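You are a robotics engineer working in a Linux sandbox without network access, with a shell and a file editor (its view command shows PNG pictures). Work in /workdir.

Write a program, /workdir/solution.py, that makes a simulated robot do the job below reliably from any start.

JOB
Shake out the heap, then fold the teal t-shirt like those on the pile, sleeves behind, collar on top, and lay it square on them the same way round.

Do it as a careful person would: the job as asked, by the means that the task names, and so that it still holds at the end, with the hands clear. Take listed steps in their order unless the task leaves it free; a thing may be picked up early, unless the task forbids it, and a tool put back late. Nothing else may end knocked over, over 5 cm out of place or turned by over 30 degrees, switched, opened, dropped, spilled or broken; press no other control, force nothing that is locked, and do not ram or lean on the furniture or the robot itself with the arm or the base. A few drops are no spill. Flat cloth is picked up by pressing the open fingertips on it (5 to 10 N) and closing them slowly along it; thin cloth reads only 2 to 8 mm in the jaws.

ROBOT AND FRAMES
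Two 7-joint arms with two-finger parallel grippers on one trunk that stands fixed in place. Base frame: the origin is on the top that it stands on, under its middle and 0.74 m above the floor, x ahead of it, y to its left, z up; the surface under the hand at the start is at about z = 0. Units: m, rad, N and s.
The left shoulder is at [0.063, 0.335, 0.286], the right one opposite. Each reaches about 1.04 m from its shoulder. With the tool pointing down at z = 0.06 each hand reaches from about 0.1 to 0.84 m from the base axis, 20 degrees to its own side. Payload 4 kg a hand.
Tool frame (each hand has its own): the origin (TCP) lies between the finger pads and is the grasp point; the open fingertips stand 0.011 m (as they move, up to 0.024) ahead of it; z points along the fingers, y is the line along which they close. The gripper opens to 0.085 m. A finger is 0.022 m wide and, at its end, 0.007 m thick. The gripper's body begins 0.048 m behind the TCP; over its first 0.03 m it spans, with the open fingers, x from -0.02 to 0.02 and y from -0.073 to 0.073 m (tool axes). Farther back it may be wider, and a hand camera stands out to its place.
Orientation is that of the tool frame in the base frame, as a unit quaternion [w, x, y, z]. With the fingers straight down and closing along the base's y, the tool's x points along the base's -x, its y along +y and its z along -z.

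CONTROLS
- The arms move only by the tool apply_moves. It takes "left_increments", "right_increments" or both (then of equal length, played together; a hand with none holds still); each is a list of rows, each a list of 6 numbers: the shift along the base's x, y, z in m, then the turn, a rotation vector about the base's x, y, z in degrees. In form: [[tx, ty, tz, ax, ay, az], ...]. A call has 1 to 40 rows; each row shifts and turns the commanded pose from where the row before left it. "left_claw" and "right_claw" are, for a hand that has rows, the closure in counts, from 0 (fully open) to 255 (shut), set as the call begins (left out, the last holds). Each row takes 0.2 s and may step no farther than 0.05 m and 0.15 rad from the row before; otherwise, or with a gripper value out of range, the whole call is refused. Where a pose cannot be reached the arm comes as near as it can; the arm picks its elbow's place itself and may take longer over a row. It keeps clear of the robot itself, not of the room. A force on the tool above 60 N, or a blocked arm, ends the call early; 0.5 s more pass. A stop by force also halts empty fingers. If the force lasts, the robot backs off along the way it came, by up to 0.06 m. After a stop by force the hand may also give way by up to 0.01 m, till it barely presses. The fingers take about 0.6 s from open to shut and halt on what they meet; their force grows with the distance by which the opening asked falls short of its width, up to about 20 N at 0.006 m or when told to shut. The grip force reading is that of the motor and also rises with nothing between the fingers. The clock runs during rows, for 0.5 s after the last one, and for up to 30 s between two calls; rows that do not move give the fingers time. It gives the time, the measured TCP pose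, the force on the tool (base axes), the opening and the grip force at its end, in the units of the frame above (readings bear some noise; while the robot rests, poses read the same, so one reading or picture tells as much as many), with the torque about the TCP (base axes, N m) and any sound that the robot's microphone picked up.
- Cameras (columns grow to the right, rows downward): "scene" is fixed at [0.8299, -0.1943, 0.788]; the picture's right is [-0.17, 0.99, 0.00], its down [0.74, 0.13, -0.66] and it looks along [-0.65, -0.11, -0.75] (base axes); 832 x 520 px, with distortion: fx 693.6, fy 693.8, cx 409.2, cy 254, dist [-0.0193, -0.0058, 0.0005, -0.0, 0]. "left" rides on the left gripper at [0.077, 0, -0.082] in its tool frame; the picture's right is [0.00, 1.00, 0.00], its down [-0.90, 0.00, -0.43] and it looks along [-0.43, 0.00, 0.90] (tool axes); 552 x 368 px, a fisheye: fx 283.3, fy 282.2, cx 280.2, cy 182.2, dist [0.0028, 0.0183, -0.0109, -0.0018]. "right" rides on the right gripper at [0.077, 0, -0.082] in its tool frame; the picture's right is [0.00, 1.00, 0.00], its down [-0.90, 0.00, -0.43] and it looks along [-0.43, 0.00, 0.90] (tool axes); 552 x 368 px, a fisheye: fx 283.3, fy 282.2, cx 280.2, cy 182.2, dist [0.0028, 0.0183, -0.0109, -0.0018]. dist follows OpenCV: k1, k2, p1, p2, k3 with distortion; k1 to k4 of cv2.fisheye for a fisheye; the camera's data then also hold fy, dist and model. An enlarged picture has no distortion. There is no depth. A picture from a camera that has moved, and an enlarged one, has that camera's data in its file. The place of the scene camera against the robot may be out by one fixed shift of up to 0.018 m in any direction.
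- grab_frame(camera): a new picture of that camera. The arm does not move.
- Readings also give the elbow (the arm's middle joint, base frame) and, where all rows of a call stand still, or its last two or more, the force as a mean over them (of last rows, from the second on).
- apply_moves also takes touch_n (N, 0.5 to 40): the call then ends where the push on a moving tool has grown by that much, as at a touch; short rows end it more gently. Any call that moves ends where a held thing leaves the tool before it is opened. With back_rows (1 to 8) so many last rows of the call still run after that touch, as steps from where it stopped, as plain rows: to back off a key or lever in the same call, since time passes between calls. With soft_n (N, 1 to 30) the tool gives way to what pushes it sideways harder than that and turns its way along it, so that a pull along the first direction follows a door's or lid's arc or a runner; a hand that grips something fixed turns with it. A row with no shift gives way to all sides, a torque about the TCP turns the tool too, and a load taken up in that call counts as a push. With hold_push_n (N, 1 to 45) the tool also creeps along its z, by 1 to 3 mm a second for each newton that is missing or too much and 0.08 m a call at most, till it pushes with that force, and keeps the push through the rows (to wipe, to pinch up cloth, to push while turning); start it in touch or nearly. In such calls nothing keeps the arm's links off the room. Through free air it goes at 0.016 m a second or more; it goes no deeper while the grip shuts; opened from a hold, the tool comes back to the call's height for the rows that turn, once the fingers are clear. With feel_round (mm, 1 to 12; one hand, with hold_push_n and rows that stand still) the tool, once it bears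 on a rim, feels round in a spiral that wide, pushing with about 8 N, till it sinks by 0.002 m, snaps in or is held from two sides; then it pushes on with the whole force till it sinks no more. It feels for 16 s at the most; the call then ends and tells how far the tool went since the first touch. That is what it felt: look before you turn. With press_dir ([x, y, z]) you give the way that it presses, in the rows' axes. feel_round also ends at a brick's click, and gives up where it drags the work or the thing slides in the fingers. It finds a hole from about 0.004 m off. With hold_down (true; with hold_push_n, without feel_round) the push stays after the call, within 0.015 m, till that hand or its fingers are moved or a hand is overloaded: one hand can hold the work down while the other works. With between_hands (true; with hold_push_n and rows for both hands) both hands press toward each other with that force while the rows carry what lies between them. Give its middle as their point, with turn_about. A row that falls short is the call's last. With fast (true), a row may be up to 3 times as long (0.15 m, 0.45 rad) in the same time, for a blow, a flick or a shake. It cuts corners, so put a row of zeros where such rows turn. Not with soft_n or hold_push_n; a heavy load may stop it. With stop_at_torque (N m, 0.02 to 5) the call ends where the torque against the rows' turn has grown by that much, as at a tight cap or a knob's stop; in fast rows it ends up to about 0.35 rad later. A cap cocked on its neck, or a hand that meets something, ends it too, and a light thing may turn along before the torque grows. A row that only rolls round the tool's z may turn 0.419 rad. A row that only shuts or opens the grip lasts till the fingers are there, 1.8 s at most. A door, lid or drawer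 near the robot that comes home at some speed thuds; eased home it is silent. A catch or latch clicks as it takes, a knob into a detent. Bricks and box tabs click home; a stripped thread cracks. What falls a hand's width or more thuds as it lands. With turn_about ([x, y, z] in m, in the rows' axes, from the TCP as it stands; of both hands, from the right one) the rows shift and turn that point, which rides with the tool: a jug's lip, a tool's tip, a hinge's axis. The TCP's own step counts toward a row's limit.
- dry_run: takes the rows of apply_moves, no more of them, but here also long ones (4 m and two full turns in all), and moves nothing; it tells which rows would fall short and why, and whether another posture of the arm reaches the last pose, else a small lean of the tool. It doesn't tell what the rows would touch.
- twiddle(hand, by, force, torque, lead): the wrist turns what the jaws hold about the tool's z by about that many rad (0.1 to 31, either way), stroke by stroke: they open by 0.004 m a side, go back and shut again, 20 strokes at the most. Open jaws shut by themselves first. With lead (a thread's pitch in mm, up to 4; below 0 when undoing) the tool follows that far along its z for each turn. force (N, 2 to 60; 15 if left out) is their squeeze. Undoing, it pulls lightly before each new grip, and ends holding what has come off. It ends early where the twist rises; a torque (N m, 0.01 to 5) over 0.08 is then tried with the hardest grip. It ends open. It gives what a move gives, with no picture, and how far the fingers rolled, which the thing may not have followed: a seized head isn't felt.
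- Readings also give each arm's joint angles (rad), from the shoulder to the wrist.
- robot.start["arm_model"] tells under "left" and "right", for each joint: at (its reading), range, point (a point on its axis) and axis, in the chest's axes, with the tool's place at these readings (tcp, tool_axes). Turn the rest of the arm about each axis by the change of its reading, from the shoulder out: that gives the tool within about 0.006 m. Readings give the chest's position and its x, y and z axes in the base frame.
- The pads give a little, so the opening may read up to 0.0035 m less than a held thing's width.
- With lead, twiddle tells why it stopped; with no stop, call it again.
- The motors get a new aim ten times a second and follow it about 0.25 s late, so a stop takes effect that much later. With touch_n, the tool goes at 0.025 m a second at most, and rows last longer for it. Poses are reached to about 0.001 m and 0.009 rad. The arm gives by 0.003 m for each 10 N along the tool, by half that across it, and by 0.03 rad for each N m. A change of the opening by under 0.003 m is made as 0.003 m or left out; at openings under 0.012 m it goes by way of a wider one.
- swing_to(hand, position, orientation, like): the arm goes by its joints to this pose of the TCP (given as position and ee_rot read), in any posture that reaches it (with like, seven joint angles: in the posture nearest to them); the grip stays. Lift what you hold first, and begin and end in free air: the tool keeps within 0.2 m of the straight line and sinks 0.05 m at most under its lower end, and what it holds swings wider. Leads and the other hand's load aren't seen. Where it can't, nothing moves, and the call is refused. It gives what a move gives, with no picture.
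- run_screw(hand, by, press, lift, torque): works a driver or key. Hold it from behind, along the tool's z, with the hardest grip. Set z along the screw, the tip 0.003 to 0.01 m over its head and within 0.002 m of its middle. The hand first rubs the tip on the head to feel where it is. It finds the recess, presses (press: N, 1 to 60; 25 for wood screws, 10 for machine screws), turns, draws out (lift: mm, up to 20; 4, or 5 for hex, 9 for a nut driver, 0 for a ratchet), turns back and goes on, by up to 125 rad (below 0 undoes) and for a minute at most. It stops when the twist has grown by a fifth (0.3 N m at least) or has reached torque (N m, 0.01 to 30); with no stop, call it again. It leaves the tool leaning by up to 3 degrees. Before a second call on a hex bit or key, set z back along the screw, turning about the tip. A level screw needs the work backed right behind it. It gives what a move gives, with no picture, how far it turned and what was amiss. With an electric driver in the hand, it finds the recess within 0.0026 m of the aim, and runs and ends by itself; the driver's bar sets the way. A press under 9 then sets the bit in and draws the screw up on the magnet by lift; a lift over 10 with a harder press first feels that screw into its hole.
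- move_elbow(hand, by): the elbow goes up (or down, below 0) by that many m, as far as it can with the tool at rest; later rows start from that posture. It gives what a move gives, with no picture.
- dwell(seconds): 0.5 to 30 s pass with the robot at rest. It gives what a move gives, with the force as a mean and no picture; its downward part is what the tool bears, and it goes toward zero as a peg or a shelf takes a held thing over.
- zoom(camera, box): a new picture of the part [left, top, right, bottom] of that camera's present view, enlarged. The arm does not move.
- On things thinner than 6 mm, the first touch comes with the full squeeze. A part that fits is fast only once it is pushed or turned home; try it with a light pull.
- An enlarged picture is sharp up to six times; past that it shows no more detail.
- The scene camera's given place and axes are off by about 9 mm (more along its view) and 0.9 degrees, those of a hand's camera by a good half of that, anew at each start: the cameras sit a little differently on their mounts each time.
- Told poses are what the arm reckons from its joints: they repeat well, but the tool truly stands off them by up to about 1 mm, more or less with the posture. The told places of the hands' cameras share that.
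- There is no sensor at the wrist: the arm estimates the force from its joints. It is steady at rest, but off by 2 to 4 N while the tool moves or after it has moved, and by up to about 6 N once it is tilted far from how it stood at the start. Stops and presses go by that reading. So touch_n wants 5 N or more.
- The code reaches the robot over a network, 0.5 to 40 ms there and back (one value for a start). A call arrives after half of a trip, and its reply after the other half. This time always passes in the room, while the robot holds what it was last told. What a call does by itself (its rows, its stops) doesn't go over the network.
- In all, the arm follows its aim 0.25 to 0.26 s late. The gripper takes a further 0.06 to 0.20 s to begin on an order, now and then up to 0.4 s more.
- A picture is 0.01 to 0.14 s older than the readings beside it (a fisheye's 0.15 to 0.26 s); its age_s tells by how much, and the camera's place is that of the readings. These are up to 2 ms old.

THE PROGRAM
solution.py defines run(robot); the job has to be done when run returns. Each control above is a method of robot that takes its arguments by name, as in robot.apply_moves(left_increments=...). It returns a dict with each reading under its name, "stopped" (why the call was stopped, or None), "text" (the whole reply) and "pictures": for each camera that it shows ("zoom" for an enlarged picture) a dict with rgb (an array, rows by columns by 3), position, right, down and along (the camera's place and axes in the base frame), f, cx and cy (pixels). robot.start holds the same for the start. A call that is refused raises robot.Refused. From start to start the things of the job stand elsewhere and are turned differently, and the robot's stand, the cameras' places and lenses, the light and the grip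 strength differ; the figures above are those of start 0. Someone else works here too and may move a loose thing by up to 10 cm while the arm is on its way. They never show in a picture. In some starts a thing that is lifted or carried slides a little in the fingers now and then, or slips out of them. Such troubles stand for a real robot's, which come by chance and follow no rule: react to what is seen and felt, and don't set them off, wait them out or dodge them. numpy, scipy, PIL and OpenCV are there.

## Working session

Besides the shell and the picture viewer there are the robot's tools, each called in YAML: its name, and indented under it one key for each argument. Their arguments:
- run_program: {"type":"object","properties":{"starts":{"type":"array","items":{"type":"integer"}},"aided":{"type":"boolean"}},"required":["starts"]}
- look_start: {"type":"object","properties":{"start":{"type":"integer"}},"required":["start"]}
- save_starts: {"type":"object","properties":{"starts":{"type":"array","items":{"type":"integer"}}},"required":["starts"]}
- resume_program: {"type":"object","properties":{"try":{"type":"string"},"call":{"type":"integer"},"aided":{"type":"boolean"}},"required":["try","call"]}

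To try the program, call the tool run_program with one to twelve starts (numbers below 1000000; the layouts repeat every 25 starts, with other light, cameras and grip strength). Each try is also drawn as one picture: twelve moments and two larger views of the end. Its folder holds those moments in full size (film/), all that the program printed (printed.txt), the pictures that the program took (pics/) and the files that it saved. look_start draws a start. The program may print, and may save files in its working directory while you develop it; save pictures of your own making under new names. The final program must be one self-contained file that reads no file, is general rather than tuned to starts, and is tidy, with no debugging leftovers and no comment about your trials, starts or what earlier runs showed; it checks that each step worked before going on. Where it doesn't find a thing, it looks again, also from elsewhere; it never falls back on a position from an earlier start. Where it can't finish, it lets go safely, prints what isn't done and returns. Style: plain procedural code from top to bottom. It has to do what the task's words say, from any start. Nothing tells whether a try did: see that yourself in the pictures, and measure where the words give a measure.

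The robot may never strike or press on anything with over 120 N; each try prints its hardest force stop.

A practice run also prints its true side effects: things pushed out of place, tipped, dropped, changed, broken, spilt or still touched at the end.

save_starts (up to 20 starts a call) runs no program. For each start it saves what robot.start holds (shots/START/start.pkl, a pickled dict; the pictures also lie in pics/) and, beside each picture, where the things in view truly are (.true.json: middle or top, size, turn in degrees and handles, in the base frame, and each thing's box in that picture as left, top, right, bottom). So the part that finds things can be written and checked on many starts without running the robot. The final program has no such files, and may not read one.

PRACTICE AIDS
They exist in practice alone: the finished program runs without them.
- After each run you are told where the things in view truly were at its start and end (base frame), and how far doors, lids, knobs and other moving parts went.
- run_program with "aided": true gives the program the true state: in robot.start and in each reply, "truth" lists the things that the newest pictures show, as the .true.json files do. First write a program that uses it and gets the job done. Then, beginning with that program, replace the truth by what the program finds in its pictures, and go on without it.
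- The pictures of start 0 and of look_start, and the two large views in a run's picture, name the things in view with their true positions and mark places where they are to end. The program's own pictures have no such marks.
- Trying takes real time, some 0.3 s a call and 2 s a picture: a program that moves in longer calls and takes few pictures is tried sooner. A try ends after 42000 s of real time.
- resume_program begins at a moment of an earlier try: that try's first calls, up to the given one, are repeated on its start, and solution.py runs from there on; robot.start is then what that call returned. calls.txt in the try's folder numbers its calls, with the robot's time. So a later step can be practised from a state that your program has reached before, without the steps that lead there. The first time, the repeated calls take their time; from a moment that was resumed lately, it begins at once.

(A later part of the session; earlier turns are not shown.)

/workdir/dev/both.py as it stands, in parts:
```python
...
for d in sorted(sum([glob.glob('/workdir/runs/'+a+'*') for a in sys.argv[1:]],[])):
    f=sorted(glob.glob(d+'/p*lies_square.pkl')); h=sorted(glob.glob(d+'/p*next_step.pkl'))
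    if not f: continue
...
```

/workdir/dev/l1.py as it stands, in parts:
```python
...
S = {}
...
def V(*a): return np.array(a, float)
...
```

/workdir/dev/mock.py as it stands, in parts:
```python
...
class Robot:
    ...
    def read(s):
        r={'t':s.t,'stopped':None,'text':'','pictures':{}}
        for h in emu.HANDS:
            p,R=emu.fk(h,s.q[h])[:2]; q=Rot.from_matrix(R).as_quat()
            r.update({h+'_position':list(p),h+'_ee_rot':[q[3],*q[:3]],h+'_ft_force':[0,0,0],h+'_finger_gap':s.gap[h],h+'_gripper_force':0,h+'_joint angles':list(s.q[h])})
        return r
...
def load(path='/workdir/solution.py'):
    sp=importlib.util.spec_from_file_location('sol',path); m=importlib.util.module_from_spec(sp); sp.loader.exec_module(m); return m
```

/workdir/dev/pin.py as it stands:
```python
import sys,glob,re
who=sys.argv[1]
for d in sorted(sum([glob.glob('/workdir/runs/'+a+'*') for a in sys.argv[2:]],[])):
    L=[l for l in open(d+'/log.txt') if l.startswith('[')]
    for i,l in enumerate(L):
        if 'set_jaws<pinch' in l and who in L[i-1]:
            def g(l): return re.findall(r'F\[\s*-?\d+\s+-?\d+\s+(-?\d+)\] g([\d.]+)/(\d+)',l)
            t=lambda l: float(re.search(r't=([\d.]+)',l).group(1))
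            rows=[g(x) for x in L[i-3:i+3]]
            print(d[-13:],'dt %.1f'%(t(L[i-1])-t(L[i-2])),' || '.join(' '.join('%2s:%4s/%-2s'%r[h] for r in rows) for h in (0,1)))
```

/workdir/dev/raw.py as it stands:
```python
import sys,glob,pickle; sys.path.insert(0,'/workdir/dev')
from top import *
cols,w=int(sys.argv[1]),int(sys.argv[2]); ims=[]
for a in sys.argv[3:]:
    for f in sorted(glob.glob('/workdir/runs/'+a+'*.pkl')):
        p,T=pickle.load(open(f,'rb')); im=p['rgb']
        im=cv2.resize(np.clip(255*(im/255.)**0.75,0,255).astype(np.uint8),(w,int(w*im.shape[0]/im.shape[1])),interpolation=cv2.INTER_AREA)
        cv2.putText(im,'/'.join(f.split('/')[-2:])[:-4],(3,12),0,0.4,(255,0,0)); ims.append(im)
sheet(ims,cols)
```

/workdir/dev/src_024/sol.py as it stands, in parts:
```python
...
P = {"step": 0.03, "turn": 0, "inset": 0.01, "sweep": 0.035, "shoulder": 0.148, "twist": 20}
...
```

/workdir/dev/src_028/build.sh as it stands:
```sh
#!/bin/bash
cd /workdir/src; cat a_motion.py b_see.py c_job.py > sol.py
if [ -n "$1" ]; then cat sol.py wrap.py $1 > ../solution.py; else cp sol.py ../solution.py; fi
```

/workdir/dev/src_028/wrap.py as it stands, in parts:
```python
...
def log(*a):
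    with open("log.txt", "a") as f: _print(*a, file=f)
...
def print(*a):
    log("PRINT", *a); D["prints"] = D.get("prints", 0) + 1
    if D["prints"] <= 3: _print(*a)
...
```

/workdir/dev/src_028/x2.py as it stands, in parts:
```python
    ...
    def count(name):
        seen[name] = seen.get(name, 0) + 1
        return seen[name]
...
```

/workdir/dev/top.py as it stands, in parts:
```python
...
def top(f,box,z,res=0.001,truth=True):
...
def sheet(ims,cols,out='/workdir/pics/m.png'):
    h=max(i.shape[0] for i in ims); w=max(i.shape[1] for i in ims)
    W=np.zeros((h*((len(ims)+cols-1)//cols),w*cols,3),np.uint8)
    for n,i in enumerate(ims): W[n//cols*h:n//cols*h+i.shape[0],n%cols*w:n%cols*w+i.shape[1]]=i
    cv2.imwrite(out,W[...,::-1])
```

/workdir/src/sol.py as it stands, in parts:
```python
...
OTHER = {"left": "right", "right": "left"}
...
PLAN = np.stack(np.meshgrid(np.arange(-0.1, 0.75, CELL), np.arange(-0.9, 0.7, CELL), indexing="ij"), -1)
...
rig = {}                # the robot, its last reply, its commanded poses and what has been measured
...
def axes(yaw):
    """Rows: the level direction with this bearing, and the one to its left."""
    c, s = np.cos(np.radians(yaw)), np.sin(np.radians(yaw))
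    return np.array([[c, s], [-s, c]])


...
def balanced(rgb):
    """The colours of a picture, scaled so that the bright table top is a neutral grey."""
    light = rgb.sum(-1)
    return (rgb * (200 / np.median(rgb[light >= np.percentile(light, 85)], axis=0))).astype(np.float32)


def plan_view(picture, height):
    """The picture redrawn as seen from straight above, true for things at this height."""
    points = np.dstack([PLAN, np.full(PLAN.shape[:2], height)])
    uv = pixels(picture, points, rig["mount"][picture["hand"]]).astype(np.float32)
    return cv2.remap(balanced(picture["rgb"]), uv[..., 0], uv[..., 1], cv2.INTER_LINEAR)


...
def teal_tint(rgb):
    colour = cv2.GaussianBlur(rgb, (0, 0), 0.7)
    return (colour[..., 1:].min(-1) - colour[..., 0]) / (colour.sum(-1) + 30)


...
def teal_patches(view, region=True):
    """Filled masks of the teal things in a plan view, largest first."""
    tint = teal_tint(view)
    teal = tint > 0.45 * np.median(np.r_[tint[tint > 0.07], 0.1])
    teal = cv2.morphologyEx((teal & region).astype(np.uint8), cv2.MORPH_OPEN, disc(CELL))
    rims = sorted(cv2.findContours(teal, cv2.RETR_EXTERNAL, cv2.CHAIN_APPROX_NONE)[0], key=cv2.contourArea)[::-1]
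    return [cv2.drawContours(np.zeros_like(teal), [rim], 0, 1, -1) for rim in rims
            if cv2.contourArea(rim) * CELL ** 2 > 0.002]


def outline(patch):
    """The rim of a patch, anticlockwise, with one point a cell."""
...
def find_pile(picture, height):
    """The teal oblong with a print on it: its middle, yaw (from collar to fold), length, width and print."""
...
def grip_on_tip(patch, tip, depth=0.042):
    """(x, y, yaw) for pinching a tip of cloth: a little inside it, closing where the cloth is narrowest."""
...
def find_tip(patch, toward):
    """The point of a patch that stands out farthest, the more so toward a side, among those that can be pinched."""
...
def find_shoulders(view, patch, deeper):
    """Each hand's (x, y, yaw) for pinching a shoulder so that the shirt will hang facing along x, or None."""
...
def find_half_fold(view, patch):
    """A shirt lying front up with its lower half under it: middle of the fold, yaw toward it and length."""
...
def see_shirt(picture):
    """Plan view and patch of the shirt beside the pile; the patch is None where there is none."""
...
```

```bash
cd /workdir/dev; cat > story.py <<'E'
import sys,glob,re
for d in sorted(sum([glob.glob('/workdir/runs/'+a+'*') for a in sys.argv[1:]],[])):
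    out=[]; t=0; last=''
    for l in open(d+'/log.txt'):
        m=re.search(r't=([\d.]+)',l)
        if m: t=float(m.group(1)); last=l
        if l.startswith(('KIND','INJECT','RECOV')): out.append(l.strip())
        elif l.startswith('PRINT'): out.append('[%d ! %s]'%(t,l.split('failed:')[-1].strip()[:52]))
        elif 'take_lowest_corner ' in l and '->' in l: out.append('span%.2f'%float(l.split()[-1]))
        elif '-> find_shoulders' in l: out.append('%d:sh%s'%(t,'-' if 'None' in l else '+'))
        elif '-> find_tip' in l: out.append('tip'+l.split('find_tip')[1].strip().replace(' ',''))
        elif '-> find_half' in l or '-> find_overh' in l: out.append('half'+(re.search(r"'length': ([\d.]+)",l).group(1)+'/'+re.search(r"'skew': ([-\d.]+)",l).group(1) if 'length' in l else '-'))
        elif 'let_go<lay_down' in l: out.append('laid')
        elif '-> lies_square' in l: out.append('sq'+l.split()[-1])
    print(d[-13:],' '.join(out),'\n')
E
python3 story.py 029; python3 pin.py fold_in_half 029 | head -0; grep -h "pinch<fold_in_half" ../runs/029_start110[058]/log.txt | sed 's/ q\[[^]]*\]//g' | cut -c1-170 | head -20
```

```text
029_start1100 KIND heap0 tip[0.23,-0.222] INJECT heap0 [76 ! injected drop] tip[0.37,-0.144] span0.32 laid span0.64 245:sh- tip[0.138,-0.116] span0.64 311:sh- tip[0.138,-0.06] span0.65 385:sh- tip[0.526,-0.608] laid span0.72 486:sh+ half0.3419/-0.0069 RECOVERED [528 ! PRINT dev time limit] 

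029_start1101 KIND heap1 tip[0.232,-0.22] INJECT heap1 [76 ! injected drop] tip[0.314,-0.2] span0.35 laid span0.52 laid span0.63 334:sh- tip[0.132,-0.074] [361 ! stopped in row 14 (left hand): the held thing left t] tip[0.232,-0.272] span0.37 laid span0.59 516:sh- tip[0.132,-0.09] [561 ! PRINT dev time limit] 

029_start1102 KIND rope tip[0.234,-0.226] span0.71 INJECT rope False 140:sh- INJECT rope False tip[0.016,-0.062] span0.70 INJECT rope True 204:sh- INJECT rope True tip[0.052,-0.072] span0.72 286:sh+ half- tip[0.328,-0.214] [399 ! the fingers got no hold] [448 ! the fingers got no hold] [496 ! the fingers got no hold] laid tip[0.386,-0.032] [560 ! PRINT dev time limit] 

029_start1103 KIND heap0 tip[0.236,-0.224] INJECT heap0 [95 ! injected drop] tip[0.256,-0.11] span0.40 [183 ! a hand fell short of its aim] laid span0.65 260:sh- tip[0.026,-0.008] span0.62 330:sh- tip[0.0,-0.044] span0.67 394:sh- tip[0.452,-0.524] laid [493 ! the fingers got no hold] span0.65 543:sh+ [560 ! PRINT dev time limit] 

029_start1104 KIND heap2 tip[0.23,-0.222] INJECT heap2 [71 ! injected drop] tip[0.36,-0.14] span0.63 146:sh+ half0.3424/-0.0048 RECOVERED [187 ! PRINT dev time limit] 

029_start1105 KIND slipL tip[0.23,-0.224] span0.66 105:sh+ INJECT slipL [123 ! injected slip] laid span0.60 [195 ! stopped in row 19 (right hand): the held thing left ] span0.63 242:sh- tip[0.52,-0.488] laid span0.72 348:sh+ half0.3637/0.0976 RECOVERED [387 ! PRINT dev time limit] 

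029_start1106 KIND half tip[0.234,-0.226] span0.68 139:sh+ INJECT half tip[0.376,-0.264] span0.68 265:sh- tip[0.562,-0.47] laid span0.72 372:sh+ half0.3486/0 RECOVERED [416 ! PRINT dev time limit] 

029_start1107 KIND slipR tip[0.23,-0.222] span0.68 107:sh+ half0.3432/-0.0274 INJECT slipR [177 ! injected slip] [216 ! stopped in row 3 (left hand): the held thing left th] tip[0.244,-0.058] [277 ! no end of the shirt trails on the table] [308 ! no end of the shirt trails on the table] [336 ! no end of the shirt trails on the table] laid tip[0.244,-0.276] span0.35 laid span0.36 laid [563 ! PRINT dev time limit] 

029_start1108 KIND half tip[0.28,-0.246] span0.35 laid span0.63 198:sh- tip[0.15,-0.112] span0.49 laid span0.63 346:sh- tip[0.07,-0.73] [378 ! stopped in row 15 (right hand): the arm was blocked ] laid span0.51 laid span0.65 523:sh+ [560 ! PRINT dev time limit] 

029_start1109 KIND final tip[0.23,-0.222] span0.67 113:sh+ half0.353/0.0015 sqTrue INJECT final span0.38 laid span0.33 laid span0.36 laid span0.41 laid span0.65 [564 ! PRINT dev time limit] 

029_start1110 KIND drop tip[0.232,-0.222] span0.66 114:sh+ half0.3482/-0.0095 INJECT drop [191 ! injected slip] half- tip[0.532,-0.146] span0.35 laid span0.61 353:sh- tip[0.132,-0.106] span0.38 laid span0.51 laid [560 ! PRINT dev time limit] 

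029_start1118 KIND final tip[0.24,-0.226] span0.63 133:sh- tip[0.086,-0.13] span0.60 216:sh- tip[0.016,-0.046] span0.62 292:sh- tip[0.214,-0.594] [303 ! the arms have no room for a move] 307:sh- tip[0.214,-0.596] [315 ! the arms have no room for a move] 319:sh- tip[0.214,-0.596] [328 ! the arms have no room for a move] 332:sh- tip[0.214,-0.596] [341 ! the arms have no room for a move] tip[0.214,-0.596] [353 ! the arms have no room for a move] tip[0.214,-0.596] [365 ! the arms have no room for a move] tip[0.214,-0.596] [379 ! the arms have no room for a move] tip[0.214,-0.596] [392 ! the arms have no room for a move] [397 ! PRINT Not done: the shirt does not lie neatly folded] 

[10184s t=489.6 c252]  pinch<fold_in_half | l [ 0.275 -0.155  0.154] F[0 0 1] g30.8/0 | r [ 0.51  -0.489  0.154] F[0 0 1] g30.8/0
[10190s t=493.6 c254]  pinch<fold_in_half | l [ 0.274 -0.157  0.036] F[1 0 0] g30.8/0 | r [ 0.51  -0.489  0.035] F[ 1  0 -1] g30.8/0
[10200s t=494.5 c255]  pinch<fold_in_half | l [ 0.274 -0.158  0.025] F[0 2 7] g31.1/0 | r [ 0.511 -0.489  0.025] F[-2  2  7] g31.1/1
[10219s t=495.7 c256]  pinch<fold_in_half | l [ 0.274 -0.159  0.026] F[-1  0  7] g16.0/2 | r [ 0.511 -0.489  0.026] F[-3  2  7] g12.9/2
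[10234s t=496.7 c257]  pinch<fold_in_half | l [ 0.274 -0.159  0.026] F[0 0 6] g7.3/2 | r [ 0.511 -0.489  0.026] F[-2  0  6] g6.7/2
[10323s t=502.2 c258]  pinch<fold_in_half | l [ 0.274 -0.159  0.026] F[0 0 6] g7.3/2 | r [ 0.511 -0.489  0.026] F[-2  0  6] g6.7/2
[10344s t=503.4 c259]  pinch<fold_in_half | l [ 0.274 -0.156  0.027] F[1 0 1] g2.5/18 | r [ 0.511 -0.489  0.027] F[0 1 2] g2.5/18
[10359s t=504.4 c260]  pinch<fold_in_half | l [ 0.274 -0.157  0.073] F[-1  1 -1] g2.5/18 | r [ 0.51  -0.489  0.073] F[ 0 -1  1] g2.5/18
[1538s t=108.3 c60]  pinch<fold_in_half | l [ 0.23  -0.14   0.155] F[-2  1 -1] g30.7/0 | r [ 0.502 -0.427  0.155] F[0 0 0] g30.7/0
[1554s t=112.6 c62]  pinch<fold_in_half | l [ 0.228 -0.142  0.035] F[ 0  0 -2] g30.7/0 | r [ 0.502 -0.428  0.036] F[-1  0  1] g30.7/0
[1578s t=113.5 c63]  pinch<fold_in_half | l [ 0.229 -0.143  0.025] F[-3  2  7] g31.3/0 | r [ 0.502 -0.427  0.025] F[-2  0  6] g31.3/2
[1614s t=114.7 c64]  pinch<fold_in_half | l [ 0.229 -0.145  0.027] F[-1  0  4] g15.7/1 | r [ 0.502 -0.428  0.026] F[-2  1  7] g14.5/1
[1643s t=115.6 c65]  pinch<fold_in_half | l [ 0.229 -0.144  0.026] F[ 0 -2  3] g8.1/1 | r [ 0.502 -0.428  0.026] F[-2  1  7] g9.6/4
[1695s t=117.1 c66]  pinch<fold_in_half | l [ 0.229 -0.144  0.027] F[-1  0  4] g2.3/17 | r [ 0.502 -0.428  0.026] F[-2  1  6] g3.2/26
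[1754s t=118.6 c67]  pinch<fold_in_half | l [ 0.229 -0.142  0.027] F[0 0 0] g2.3/17 | r [ 0.502 -0.428  0.027] F[-2  2  0] g3.2/27
[1785s t=119.5 c68]  pinch<fold_in_half | l [ 0.229 -0.142  0.073] F[-1  0 -2] g2.3/16 | r [ 0.501 -0.428  0.073] F[ 0  0 -1] g3.2/27
[6577s t=351.1 c186]  pinch<fold_in_half | l [ 0.257 -0.165  0.154] F[-2  1 -2] g31.6/0 | r [ 0.509 -0.486  0.154] F[0 0 0] g31.3/0
[6588s t=355.4 c188]  pinch<fold_in_half | l [ 0.256 -0.166  0.036] F[-1  1  0] g31.6/0 | r [ 0.509 -0.486  0.036] F[0 1 0] g31.3/0
[6607s t=356.3 c189]  pinch<fold_in_half | l [ 0.256 -0.167  0.025] F[-2  2  7] g31.9/1 | r [ 0.51  -0.487  0.025] F[-1  2  6] g31.6/1
[6639s t=357.5 c190]  pinch<fold_in_half | l [ 0.256 -0.167  0.027] F[-2  0  4] g13.6/1 | r [ 0.509 -0.487  0.026] F[-1  0  7] g15.9/2
```

```bash
cd /workdir/dev; cat > heapv.py <<'E'
import sys,glob,re,os; sys.path.insert(0,'/workdir/dev')
from top import *
from mock import load
M=load('/workdir/src/sol.py'); ims=[]
for d in sorted(sum([glob.glob('/workdir/runs/'+a+'*') for a in sys.argv[1:]],[])):
    log=open(d+'/log.txt').read().split('-> find_tip')[0]; f=d+'/'+re.findall(r'(p\d+_right\S+) call',log)[-1]+'.pkl'
    p,T=pickle.load(open(f,'rb')); M.rig.update(p['rig']); view,patch=M.see_shirt(p); box=(0.16,0.54,-0.5,-0.12); res=0.0008
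    im=top(f,box,0.004,res); px=lambda q:(int(round((q[1]-box[2])/res)),int(round((q[0]-box[0])/res)))
    cv2.polylines(im,[np.array([px(q) for q in M.outline(patch)])],True,(255,0,0))
    tip=M.find_tip(patch,(-0.03,0.015)); x,y,yaw=M.grip_on_tip(patch,tip); e=M.axes(yaw)[1]*0.0375
    cv2.line(im,px(V(x,y)-e),px(V(x,y)+e),(255,0,255),2); ims.append(im)
sheet(ims,3)
E
python3 heapv.py 029_start1108 029_start1109 029_start1118
```

```text
(no output)
```

View /workdir/pics/m.png

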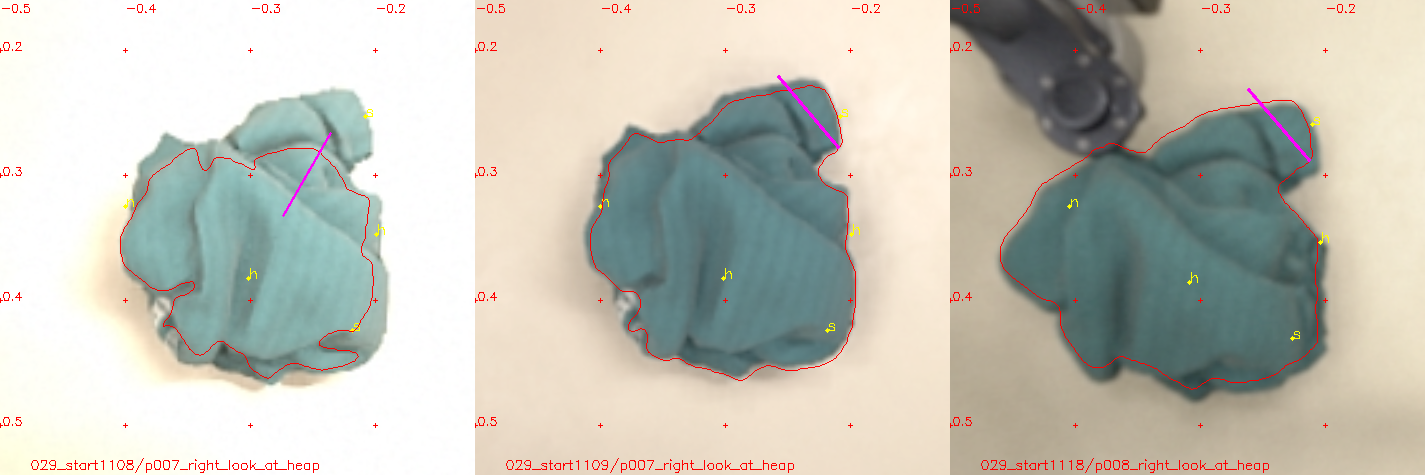

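```bash
cd /workdir/dev; cat > tint.py <<'E'
import sys,glob,re,os; sys.path.insert(0,'/workdir/dev')
from top import *
from mock import load
M=load('/workdir/src/sol.py'); rows=[]
for f in sorted(glob.glob('/workdir/runs/02[4-9]*/p00[78]_right_look_at_heap.pkl')):
    p,T=pickle.load(open(f,'rb')); M.rig.update(p['rig']); view=M.plan_view(p,0.004); tint=M.teal_tint(view); rgb=p['rgb']
    s=[t for t in T if 'neck' in t]
    at=lambda q,r:np.linalg.norm(M.PLAN-q,axis=-1)<r
    thr=0.45*np.median(np.r_[tint[tint>0.07],0.1]); light=rgb.sum(-1); w=np.median(rgb[light>=np.percentile(light,85)],axis=0)
    table=tint[(M.PLAN[...,0]>0.15)&(M.PLAN[...,0]<0.55)&(M.PLAN[...,1]>-0.17)&(M.PLAN[...,1]<-0.1)]
    rows.append((np.median(tint[at((0.262,-0.232),0.012)])/thr,f.split('/')[-2],'sleeve %.3f heap %.3f pile %.3f thr %.3f table %.3f sat %.2f'%(np.median(tint[at((0.262,-0.232),0.012)]),np.median(tint[at((0.37,-0.3),0.06)]),np.median(tint[at(M.rig['pile']['middle'],0.1)]),thr,np.median(table),(rgb.max(-1)>=253).mean()),w))
for r in sorted(rows,key=lambda r:r[0])[:8]+sorted(rows,key=lambda r:r[0])[-3:]: print('%.2f'%r[0],*r[1:])
print(len(rows))
E
python3 tint.py; python3 raw.py 3 552 029_start1108/p007 029_start1108/p001 029_start1108/p008
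```

```text
-0.00 029_start1101 sleeve -0.000 heap 0.114 pile 0.130 thr 0.055 table -0.000 sat 0.36 [255. 255. 255.]
0.00 029_start1104 sleeve 0.000 heap 0.104 pile 0.125 thr 0.053 table -0.000 sat 0.35 [255. 255. 254.]
0.03 029_start1100 sleeve 0.002 heap 0.104 pile 0.130 thr 0.057 table 0.006 sat 0.13 [254. 247. 218.]
1.14 029_start1108 sleeve 0.052 heap 0.087 pile 0.105 thr 0.045 table -0.000 sat 0.40 [255. 255. 255.]
1.35 028_start1001 sleeve 0.071 heap 0.105 pile 0.123 thr 0.053 table -0.000 sat 0.33 [255. 255. 239.]
1.42 025_start764 sleeve 0.067 heap 0.098 pile 0.110 thr 0.048 table 0.002 sat 0.00 [243. 241. 222.]
1.42 026_start800 sleeve 0.074 heap 0.107 pile 0.122 thr 0.052 table 0.000 sat 0.00 [235. 236. 227.]
1.48 028_start1005 sleeve 0.078 heap 0.107 pile 0.123 thr 0.052 table 0.005 sat 0.00 [243. 246. 234.]
1.93 029_start1103 sleeve 0.114 heap 0.114 pile 0.135 thr 0.059 table -0.006 sat 0.14 [255. 248. 208.]
1.98 024_start693 sleeve 0.127 heap 0.124 pile 0.146 thr 0.064 table 0.001 sat 0.07 [251. 217. 178.]
2.01 024_start718 sleeve 0.133 heap 0.129 pile 0.151 thr 0.066 table 0.000 sat 0.00 [212. 210. 203.]
69
```

View /workdir/pics/m.png

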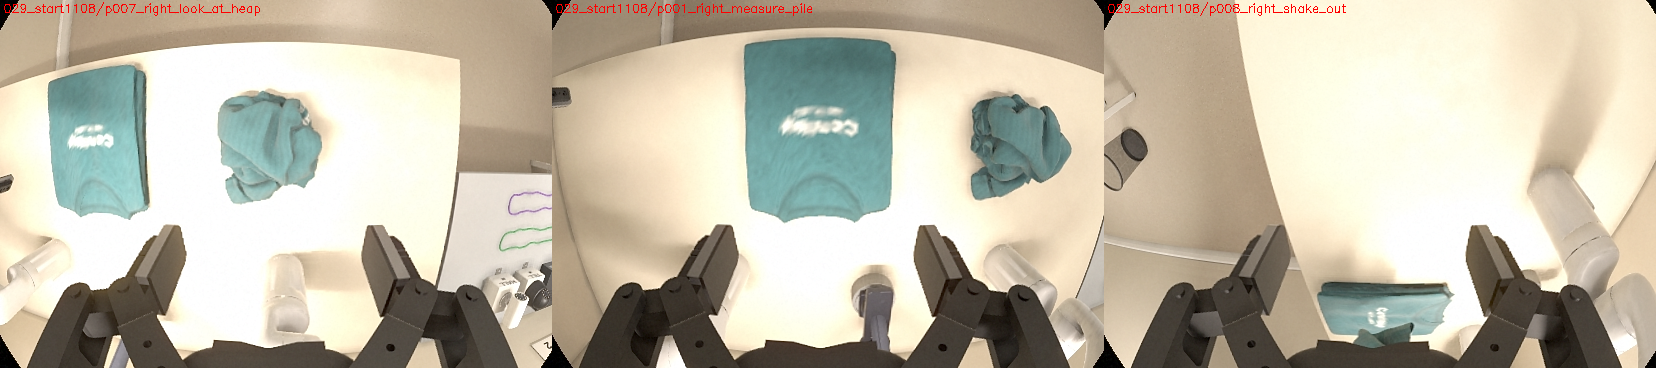

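```bash
cd /workdir/src; cp sol.py ../dev/sol_029.py; python3 - <<'E'
def sub(s,a,b):
    assert s.count(a)==1,(s.count(a),a); return s.replace(a,b)
s=open('b_see.py').read()
s=sub(s,'''    """The colours of a picture, scaled so that the bright table top is a neutral grey."""
    light = rgb.sum(-1)
    return (rgb * (200 / np.median(rgb[light >= np.percentile(light, 85)], axis=0))).astype(np.float32)
''','''    """The colours of a picture, scaled so that the bright table top is a neutral grey, overexposed or not."""
    light = rgb.sum(-1) * (rgb.max(-1) < 250)
    white = np.median(rgb[light >= np.percentile(light, 92)], axis=0)
    return (200 * np.minimum(rgb / white, 255 / white.max())).astype(np.float32)
''')
s=sub(s,"tint > 0.45 * np.median","tint > 0.36 * np.median")
open('b_see.py','w').write(s)
E
./build.sh; cd ../dev; sed -i 's/thr=0.45/thr=0.36/' tint.py; python3 tint.py | sed -n 4,8p; cat > maskdiff.py <<'E'
import sys,glob,re,os; sys.path.insert(0,'/workdir/dev')
from top import *
from mock import load
A=load('/workdir/dev/sol_029.py'); B=load('/workdir/src/sol.py'); rows=[]
for f in sorted(glob.glob('/workdir/runs/02[4-9]*/p*_[lr]*.pkl')):
    if not f.endswith(('heap.pkl','step.pkl','shake_out.pkl','pile.pkl','square.pkl','survey.pkl')): continue
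    p,T=pickle.load(open(f,'rb')); m=[]
    for M in (A,B):
        M.rig.update(p['rig']); m.append(sum(M.teal_patches(M.plan_view(p,0.004)),np.zeros(M.PLAN.shape[:2],np.uint8))>0)
    d=cv2.morphologyEx((m[0]^m[1]).astype(np.uint8),cv2.MORPH_OPEN,np.ones((3,3))).sum(); rows.append((int(d),f,np.packbits(m)))
rows.sort(key=lambda r:-r[0]); print(len(rows),[r[0] for r in rows[:30]]); ims=[]
for d,f,m in rows[:12]:
    m=np.unpackbits(m)[:2*A.PLAN[...,0].size].reshape(2,*A.PLAN.shape[:2]); im=top(f,(-0.1,0.75,-0.9,0.7),0.004,0.002)
    for k,c in ((0,(0,0,255)),(1,(255,0,0))): cv2.drawContours(im,cv2.findContours(m[k].copy(),0,1)[0],-1,c,2-k)
    ims.append(cv2.resize(im[:,:640],None,fx=0.72,fy=0.72,interpolation=cv2.INTER_AREA))
sheet(ims,4)
E
python3 maskdiff.py
```

```text
1.49 025_start764 sleeve 0.055 heap 0.092 pile 0.107 thr 0.037 table -0.001 sat 0.00 [243. 241. 222.]
1.63 026_start800 sleeve 0.067 heap 0.101 pile 0.120 thr 0.041 table -0.000 sat 0.00 [235. 236. 227.]
1.77 028_start1005 sleeve 0.073 heap 0.104 pile 0.120 thr 0.041 table 0.001 sat 0.00 [243. 246. 234.]
1.95 027_start834 sleeve 0.079 heap 0.102 pile 0.118 thr 0.040 table -0.000 sat 0.00 [226. 212. 193.]
1.97 029_start1108 sleeve 0.086 heap 0.113 pile 0.128 thr 0.044 table 0.000 sat 0.40 [255. 255. 255.]
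757 [12354, 10335, 10010, 9316, 8230, 7213, 7191, 7028, 6792, 6693, 6666, 5825, 4791, 4647, 4600, 4075, 3487, 3398, 3079, 2663, 2514, 2457, 2432, 2089, 2016, 1991, 1686, 1686, 1574, 1558]
```

View /workdir/pics/m.png

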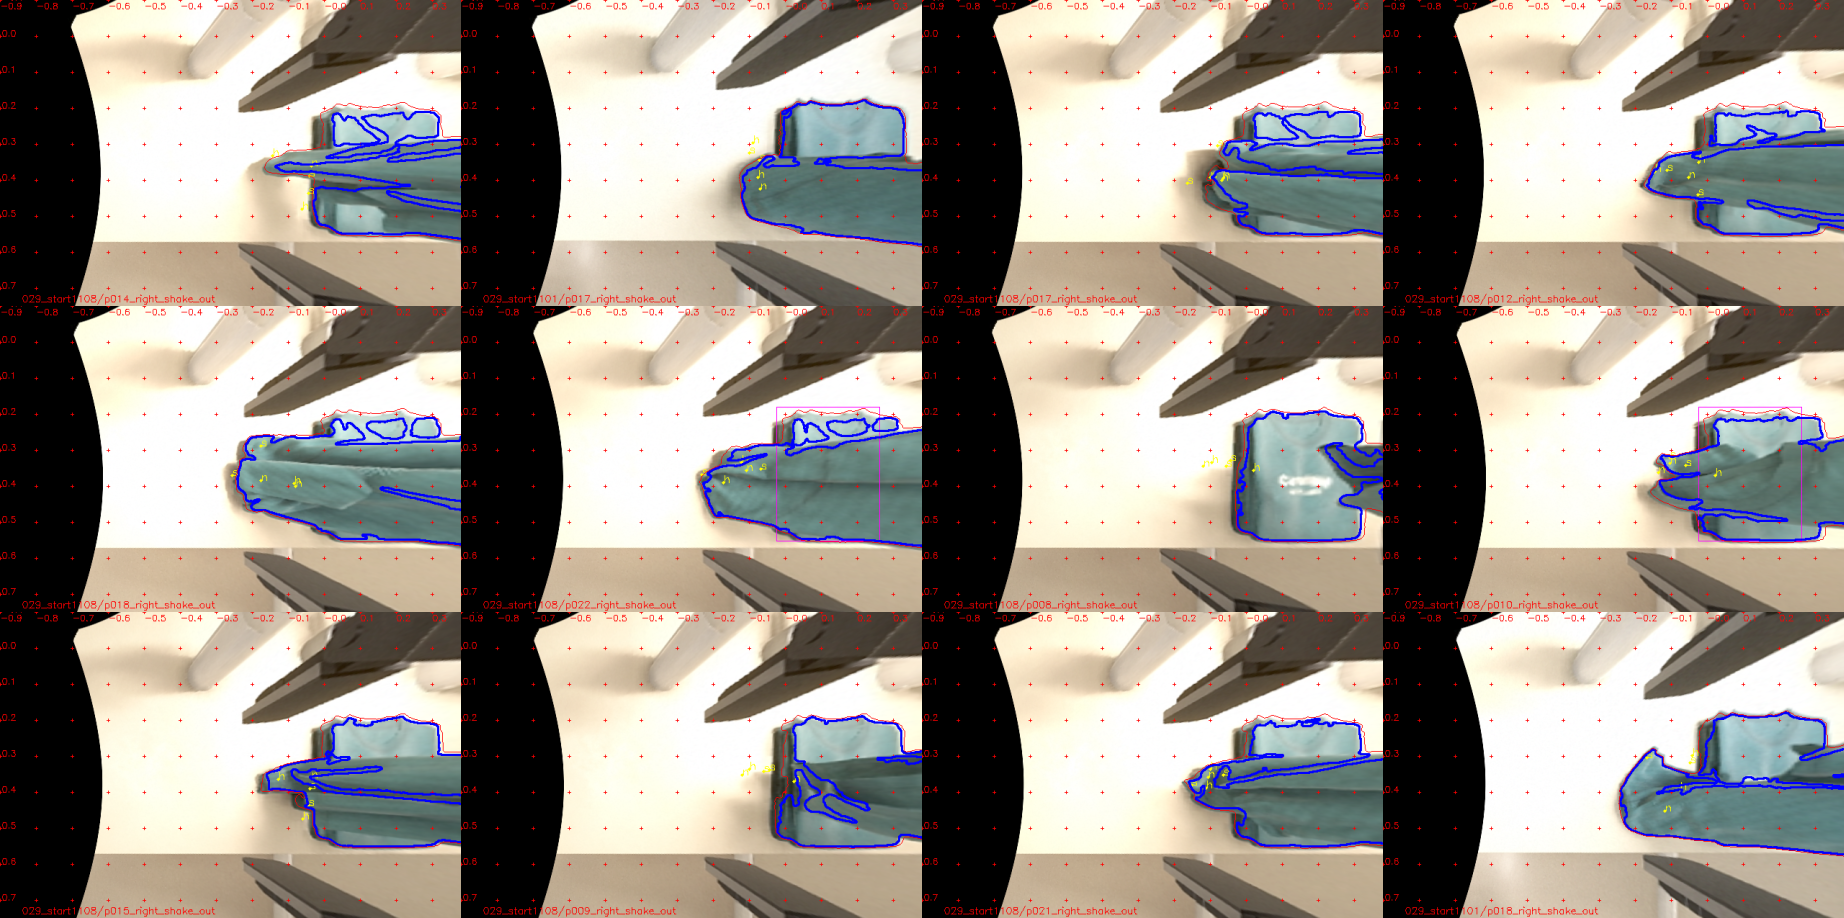

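```bash
cd /workdir/dev; sed 's/tint > 0.36 \*/tint > 0.22 */' ../src/sol.py > sol_b.py; sed -e "s#A=load('/workdir/dev/sol_029.py'); B=load('/workdir/src/sol.py')#A=load('/workdir/src/sol.py'); B=load('/workdir/dev/sol_b.py')#" -e "s#np.ones((3,3))).sum()#np.ones((3,3)))[50:335,80:460].sum()#" maskdiff.py > md2.py; python3 md2.py
```

```text
757 [723, 580, 488, 430, 421, 384, 351, 308, 306, 302, 302, 300, 297, 293, 280, 268, 267, 196, 191, 183, 165, 145, 137, 117, 114, 112, 105, 85, 73, 72]
```

View /workdir/pics/m.png

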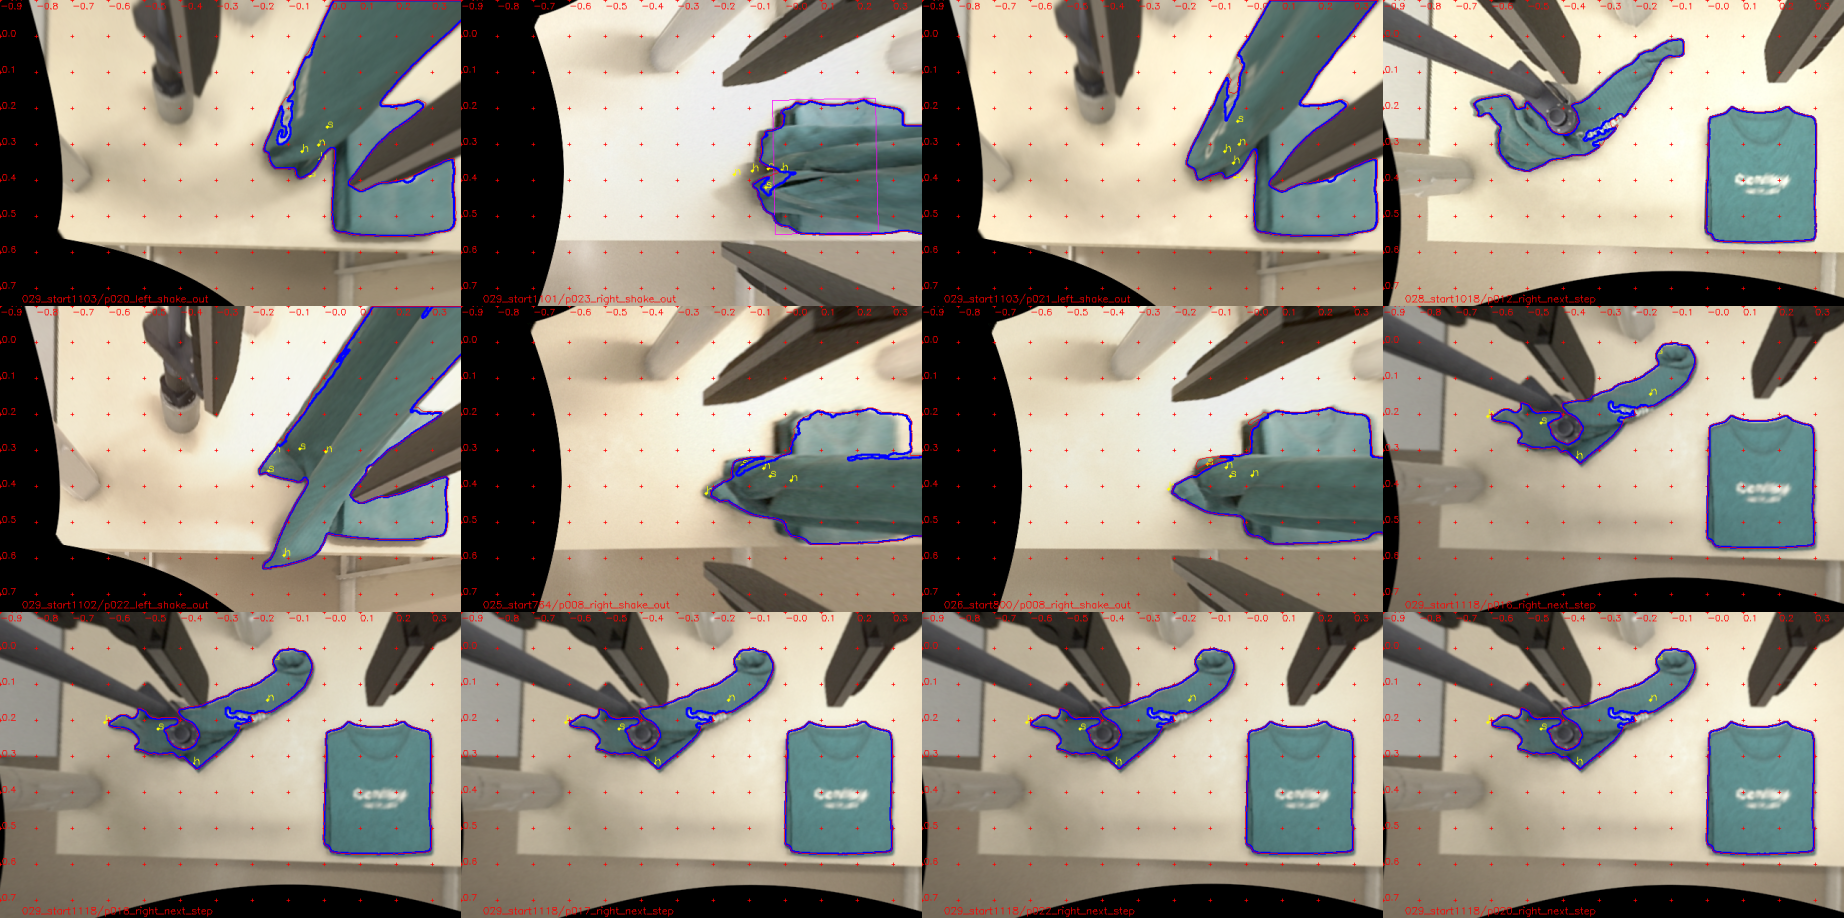

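```bash
cd /workdir/src; sed -i 's/tint > 0.36 \*/tint > 0.27 */' b_see.py; ./build.sh; cd ../dev; cat > cmpv.py <<'E'
import sys,glob,re,os; sys.path.insert(0,'/workdir/dev')
from top import *
from mock import load
A=load('/workdir/dev/sol_029.py'); B=load('/workdir/src/sol.py'); P=[];S=[];G=[];H=[]
for d in sorted(glob.glob('/workdir/runs/02[5-9]*')):
    for f in sorted(glob.glob(d+'/p*_right*.pkl')):
        p,T=pickle.load(open(f,'rb')); o=[]
        if 'edge' not in p['rig']: continue
        for M in (A,B):
            M.rig.update(pickle.loads(pickle.dumps(p['rig'])))
            if f.endswith('measure_pile.pkl'): q=M.find_pile(p,M.rig['pile']['top']); o.append([q['length'],q['width'],*q['middle']])
            elif f.endswith(('next_step.pkl','heap.pkl')):
                view,patch=M.see_shirt(p)
                if patch is None: continue
                if f.endswith('heap.pkl'): o.append(M.grip_on_tip(patch,M.find_tip(patch,(-0.03,0.015))))
                else: o.append((M.find_shoulders(view,patch,0),M.find_half_fold(view,patch)))
        if len(o)<2: continue
        if f.endswith('measure_pile.pkl'): P.append(np.subtract(o[1],o[0]))
        elif f.endswith('heap.pkl'):
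            if abs(o[1][0]-0.25)<0.03 and abs(o[1][1]+0.235)<0.03: G.append([*o[0],*o[1]])
        else:
            for k in (0,1):
                if bool(o[0][k])!=bool(o[1][k]): print('differs',k,f,bool(o[1][k]))
            if o[0][0] and o[1][0]: S.append([A.axes(o[0][0][h][2])@np.subtract(o[1][0][h],o[0][0][h])[:2] for h in (M.rig['lead'],M.OTHER[M.rig['lead']])])
            if o[0][1] and o[1][1]: H.append(o[1][1]['length']-o[0][1]['length'])
np.set_printoptions(precision=4,suppress=True)
print('pile',np.mean(P,0),np.std(P,0)); print('shoulder',np.mean(S,0).ravel(),np.std(S,0).ravel()); print('half',np.mean(H),np.std(H)); print('grip',np.median(G,0),np.std(G,0),np.unique(np.array(G)[:,5],return_counts=True))
E
python3 cmpv.py; cat > run1.py <<'E'
"""all pictures of a run after the survey, in plan view"""
import sys,glob,re; sys.path.insert(0,'/workdir/dev')
from top import *
ims=[]; res=float(sys.argv[1]); cols=int(sys.argv[2])
for a in sys.argv[3:]:
    name,*lim=a.split(':'); lo,hi=(int(lim[0]),int(lim[1])) if lim else (7,99)
    d=glob.glob('/workdir/runs/'+name)[0]; L=open(d+'/log.txt').read().split('\n'); idx=[i for i,l in enumerate(L) if re.match(r'\s+p\d+_',l)]
    for i,j in zip(idx,idx[1:]+[len(L)]):
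        tag=L[i].split()[0]; g=[eval(l.split('grip_on_tip')[1]) for l in L[i:j] if '-> grip_on_tip' in l]
        if not lo<=int(tag[1:4])<=hi or (tag.endswith(('shake_out','heap','pile','survey')) and not g): continue
        box=(-0.02,0.64,-0.76,0.1); im=top(f'{d}/{tag}.pkl',box,0.006,res); px=lambda q:(int(round((q[1]-box[2])/res)),int(round((q[0]-box[0])/res)))
        for x,y,yaw in g: cv2.circle(im,px((x,y)),3,(255,0,255),-1)
        ims.append(im)
sheet(ims,cols)
E
python3 run1.py 0.0023 5 029_start1102:8:17 029_start1118:8:16
```

```text
differs 0 /workdir/runs/025_start764/p018_right_next_step.pkl False
pile [ 0.0028  0.0021 -0.0003 -0.0001] [0.0015 0.0012 0.0004 0.0004]
shoulder [ 0.0008  0.0006 -0.0006  0.0004] [0.0013 0.0024 0.0016 0.0018]
half 0.00262688059284327 0.0021631429752630915
grip [  0.2505  -0.2338 130.       0.2487  -0.2328 130.    ] [ 0.0071  0.005  17.7294  0.0035  0.0043 16.441 ] (array([ 10., 130., 140.]), array([ 1, 40, 19]))
```

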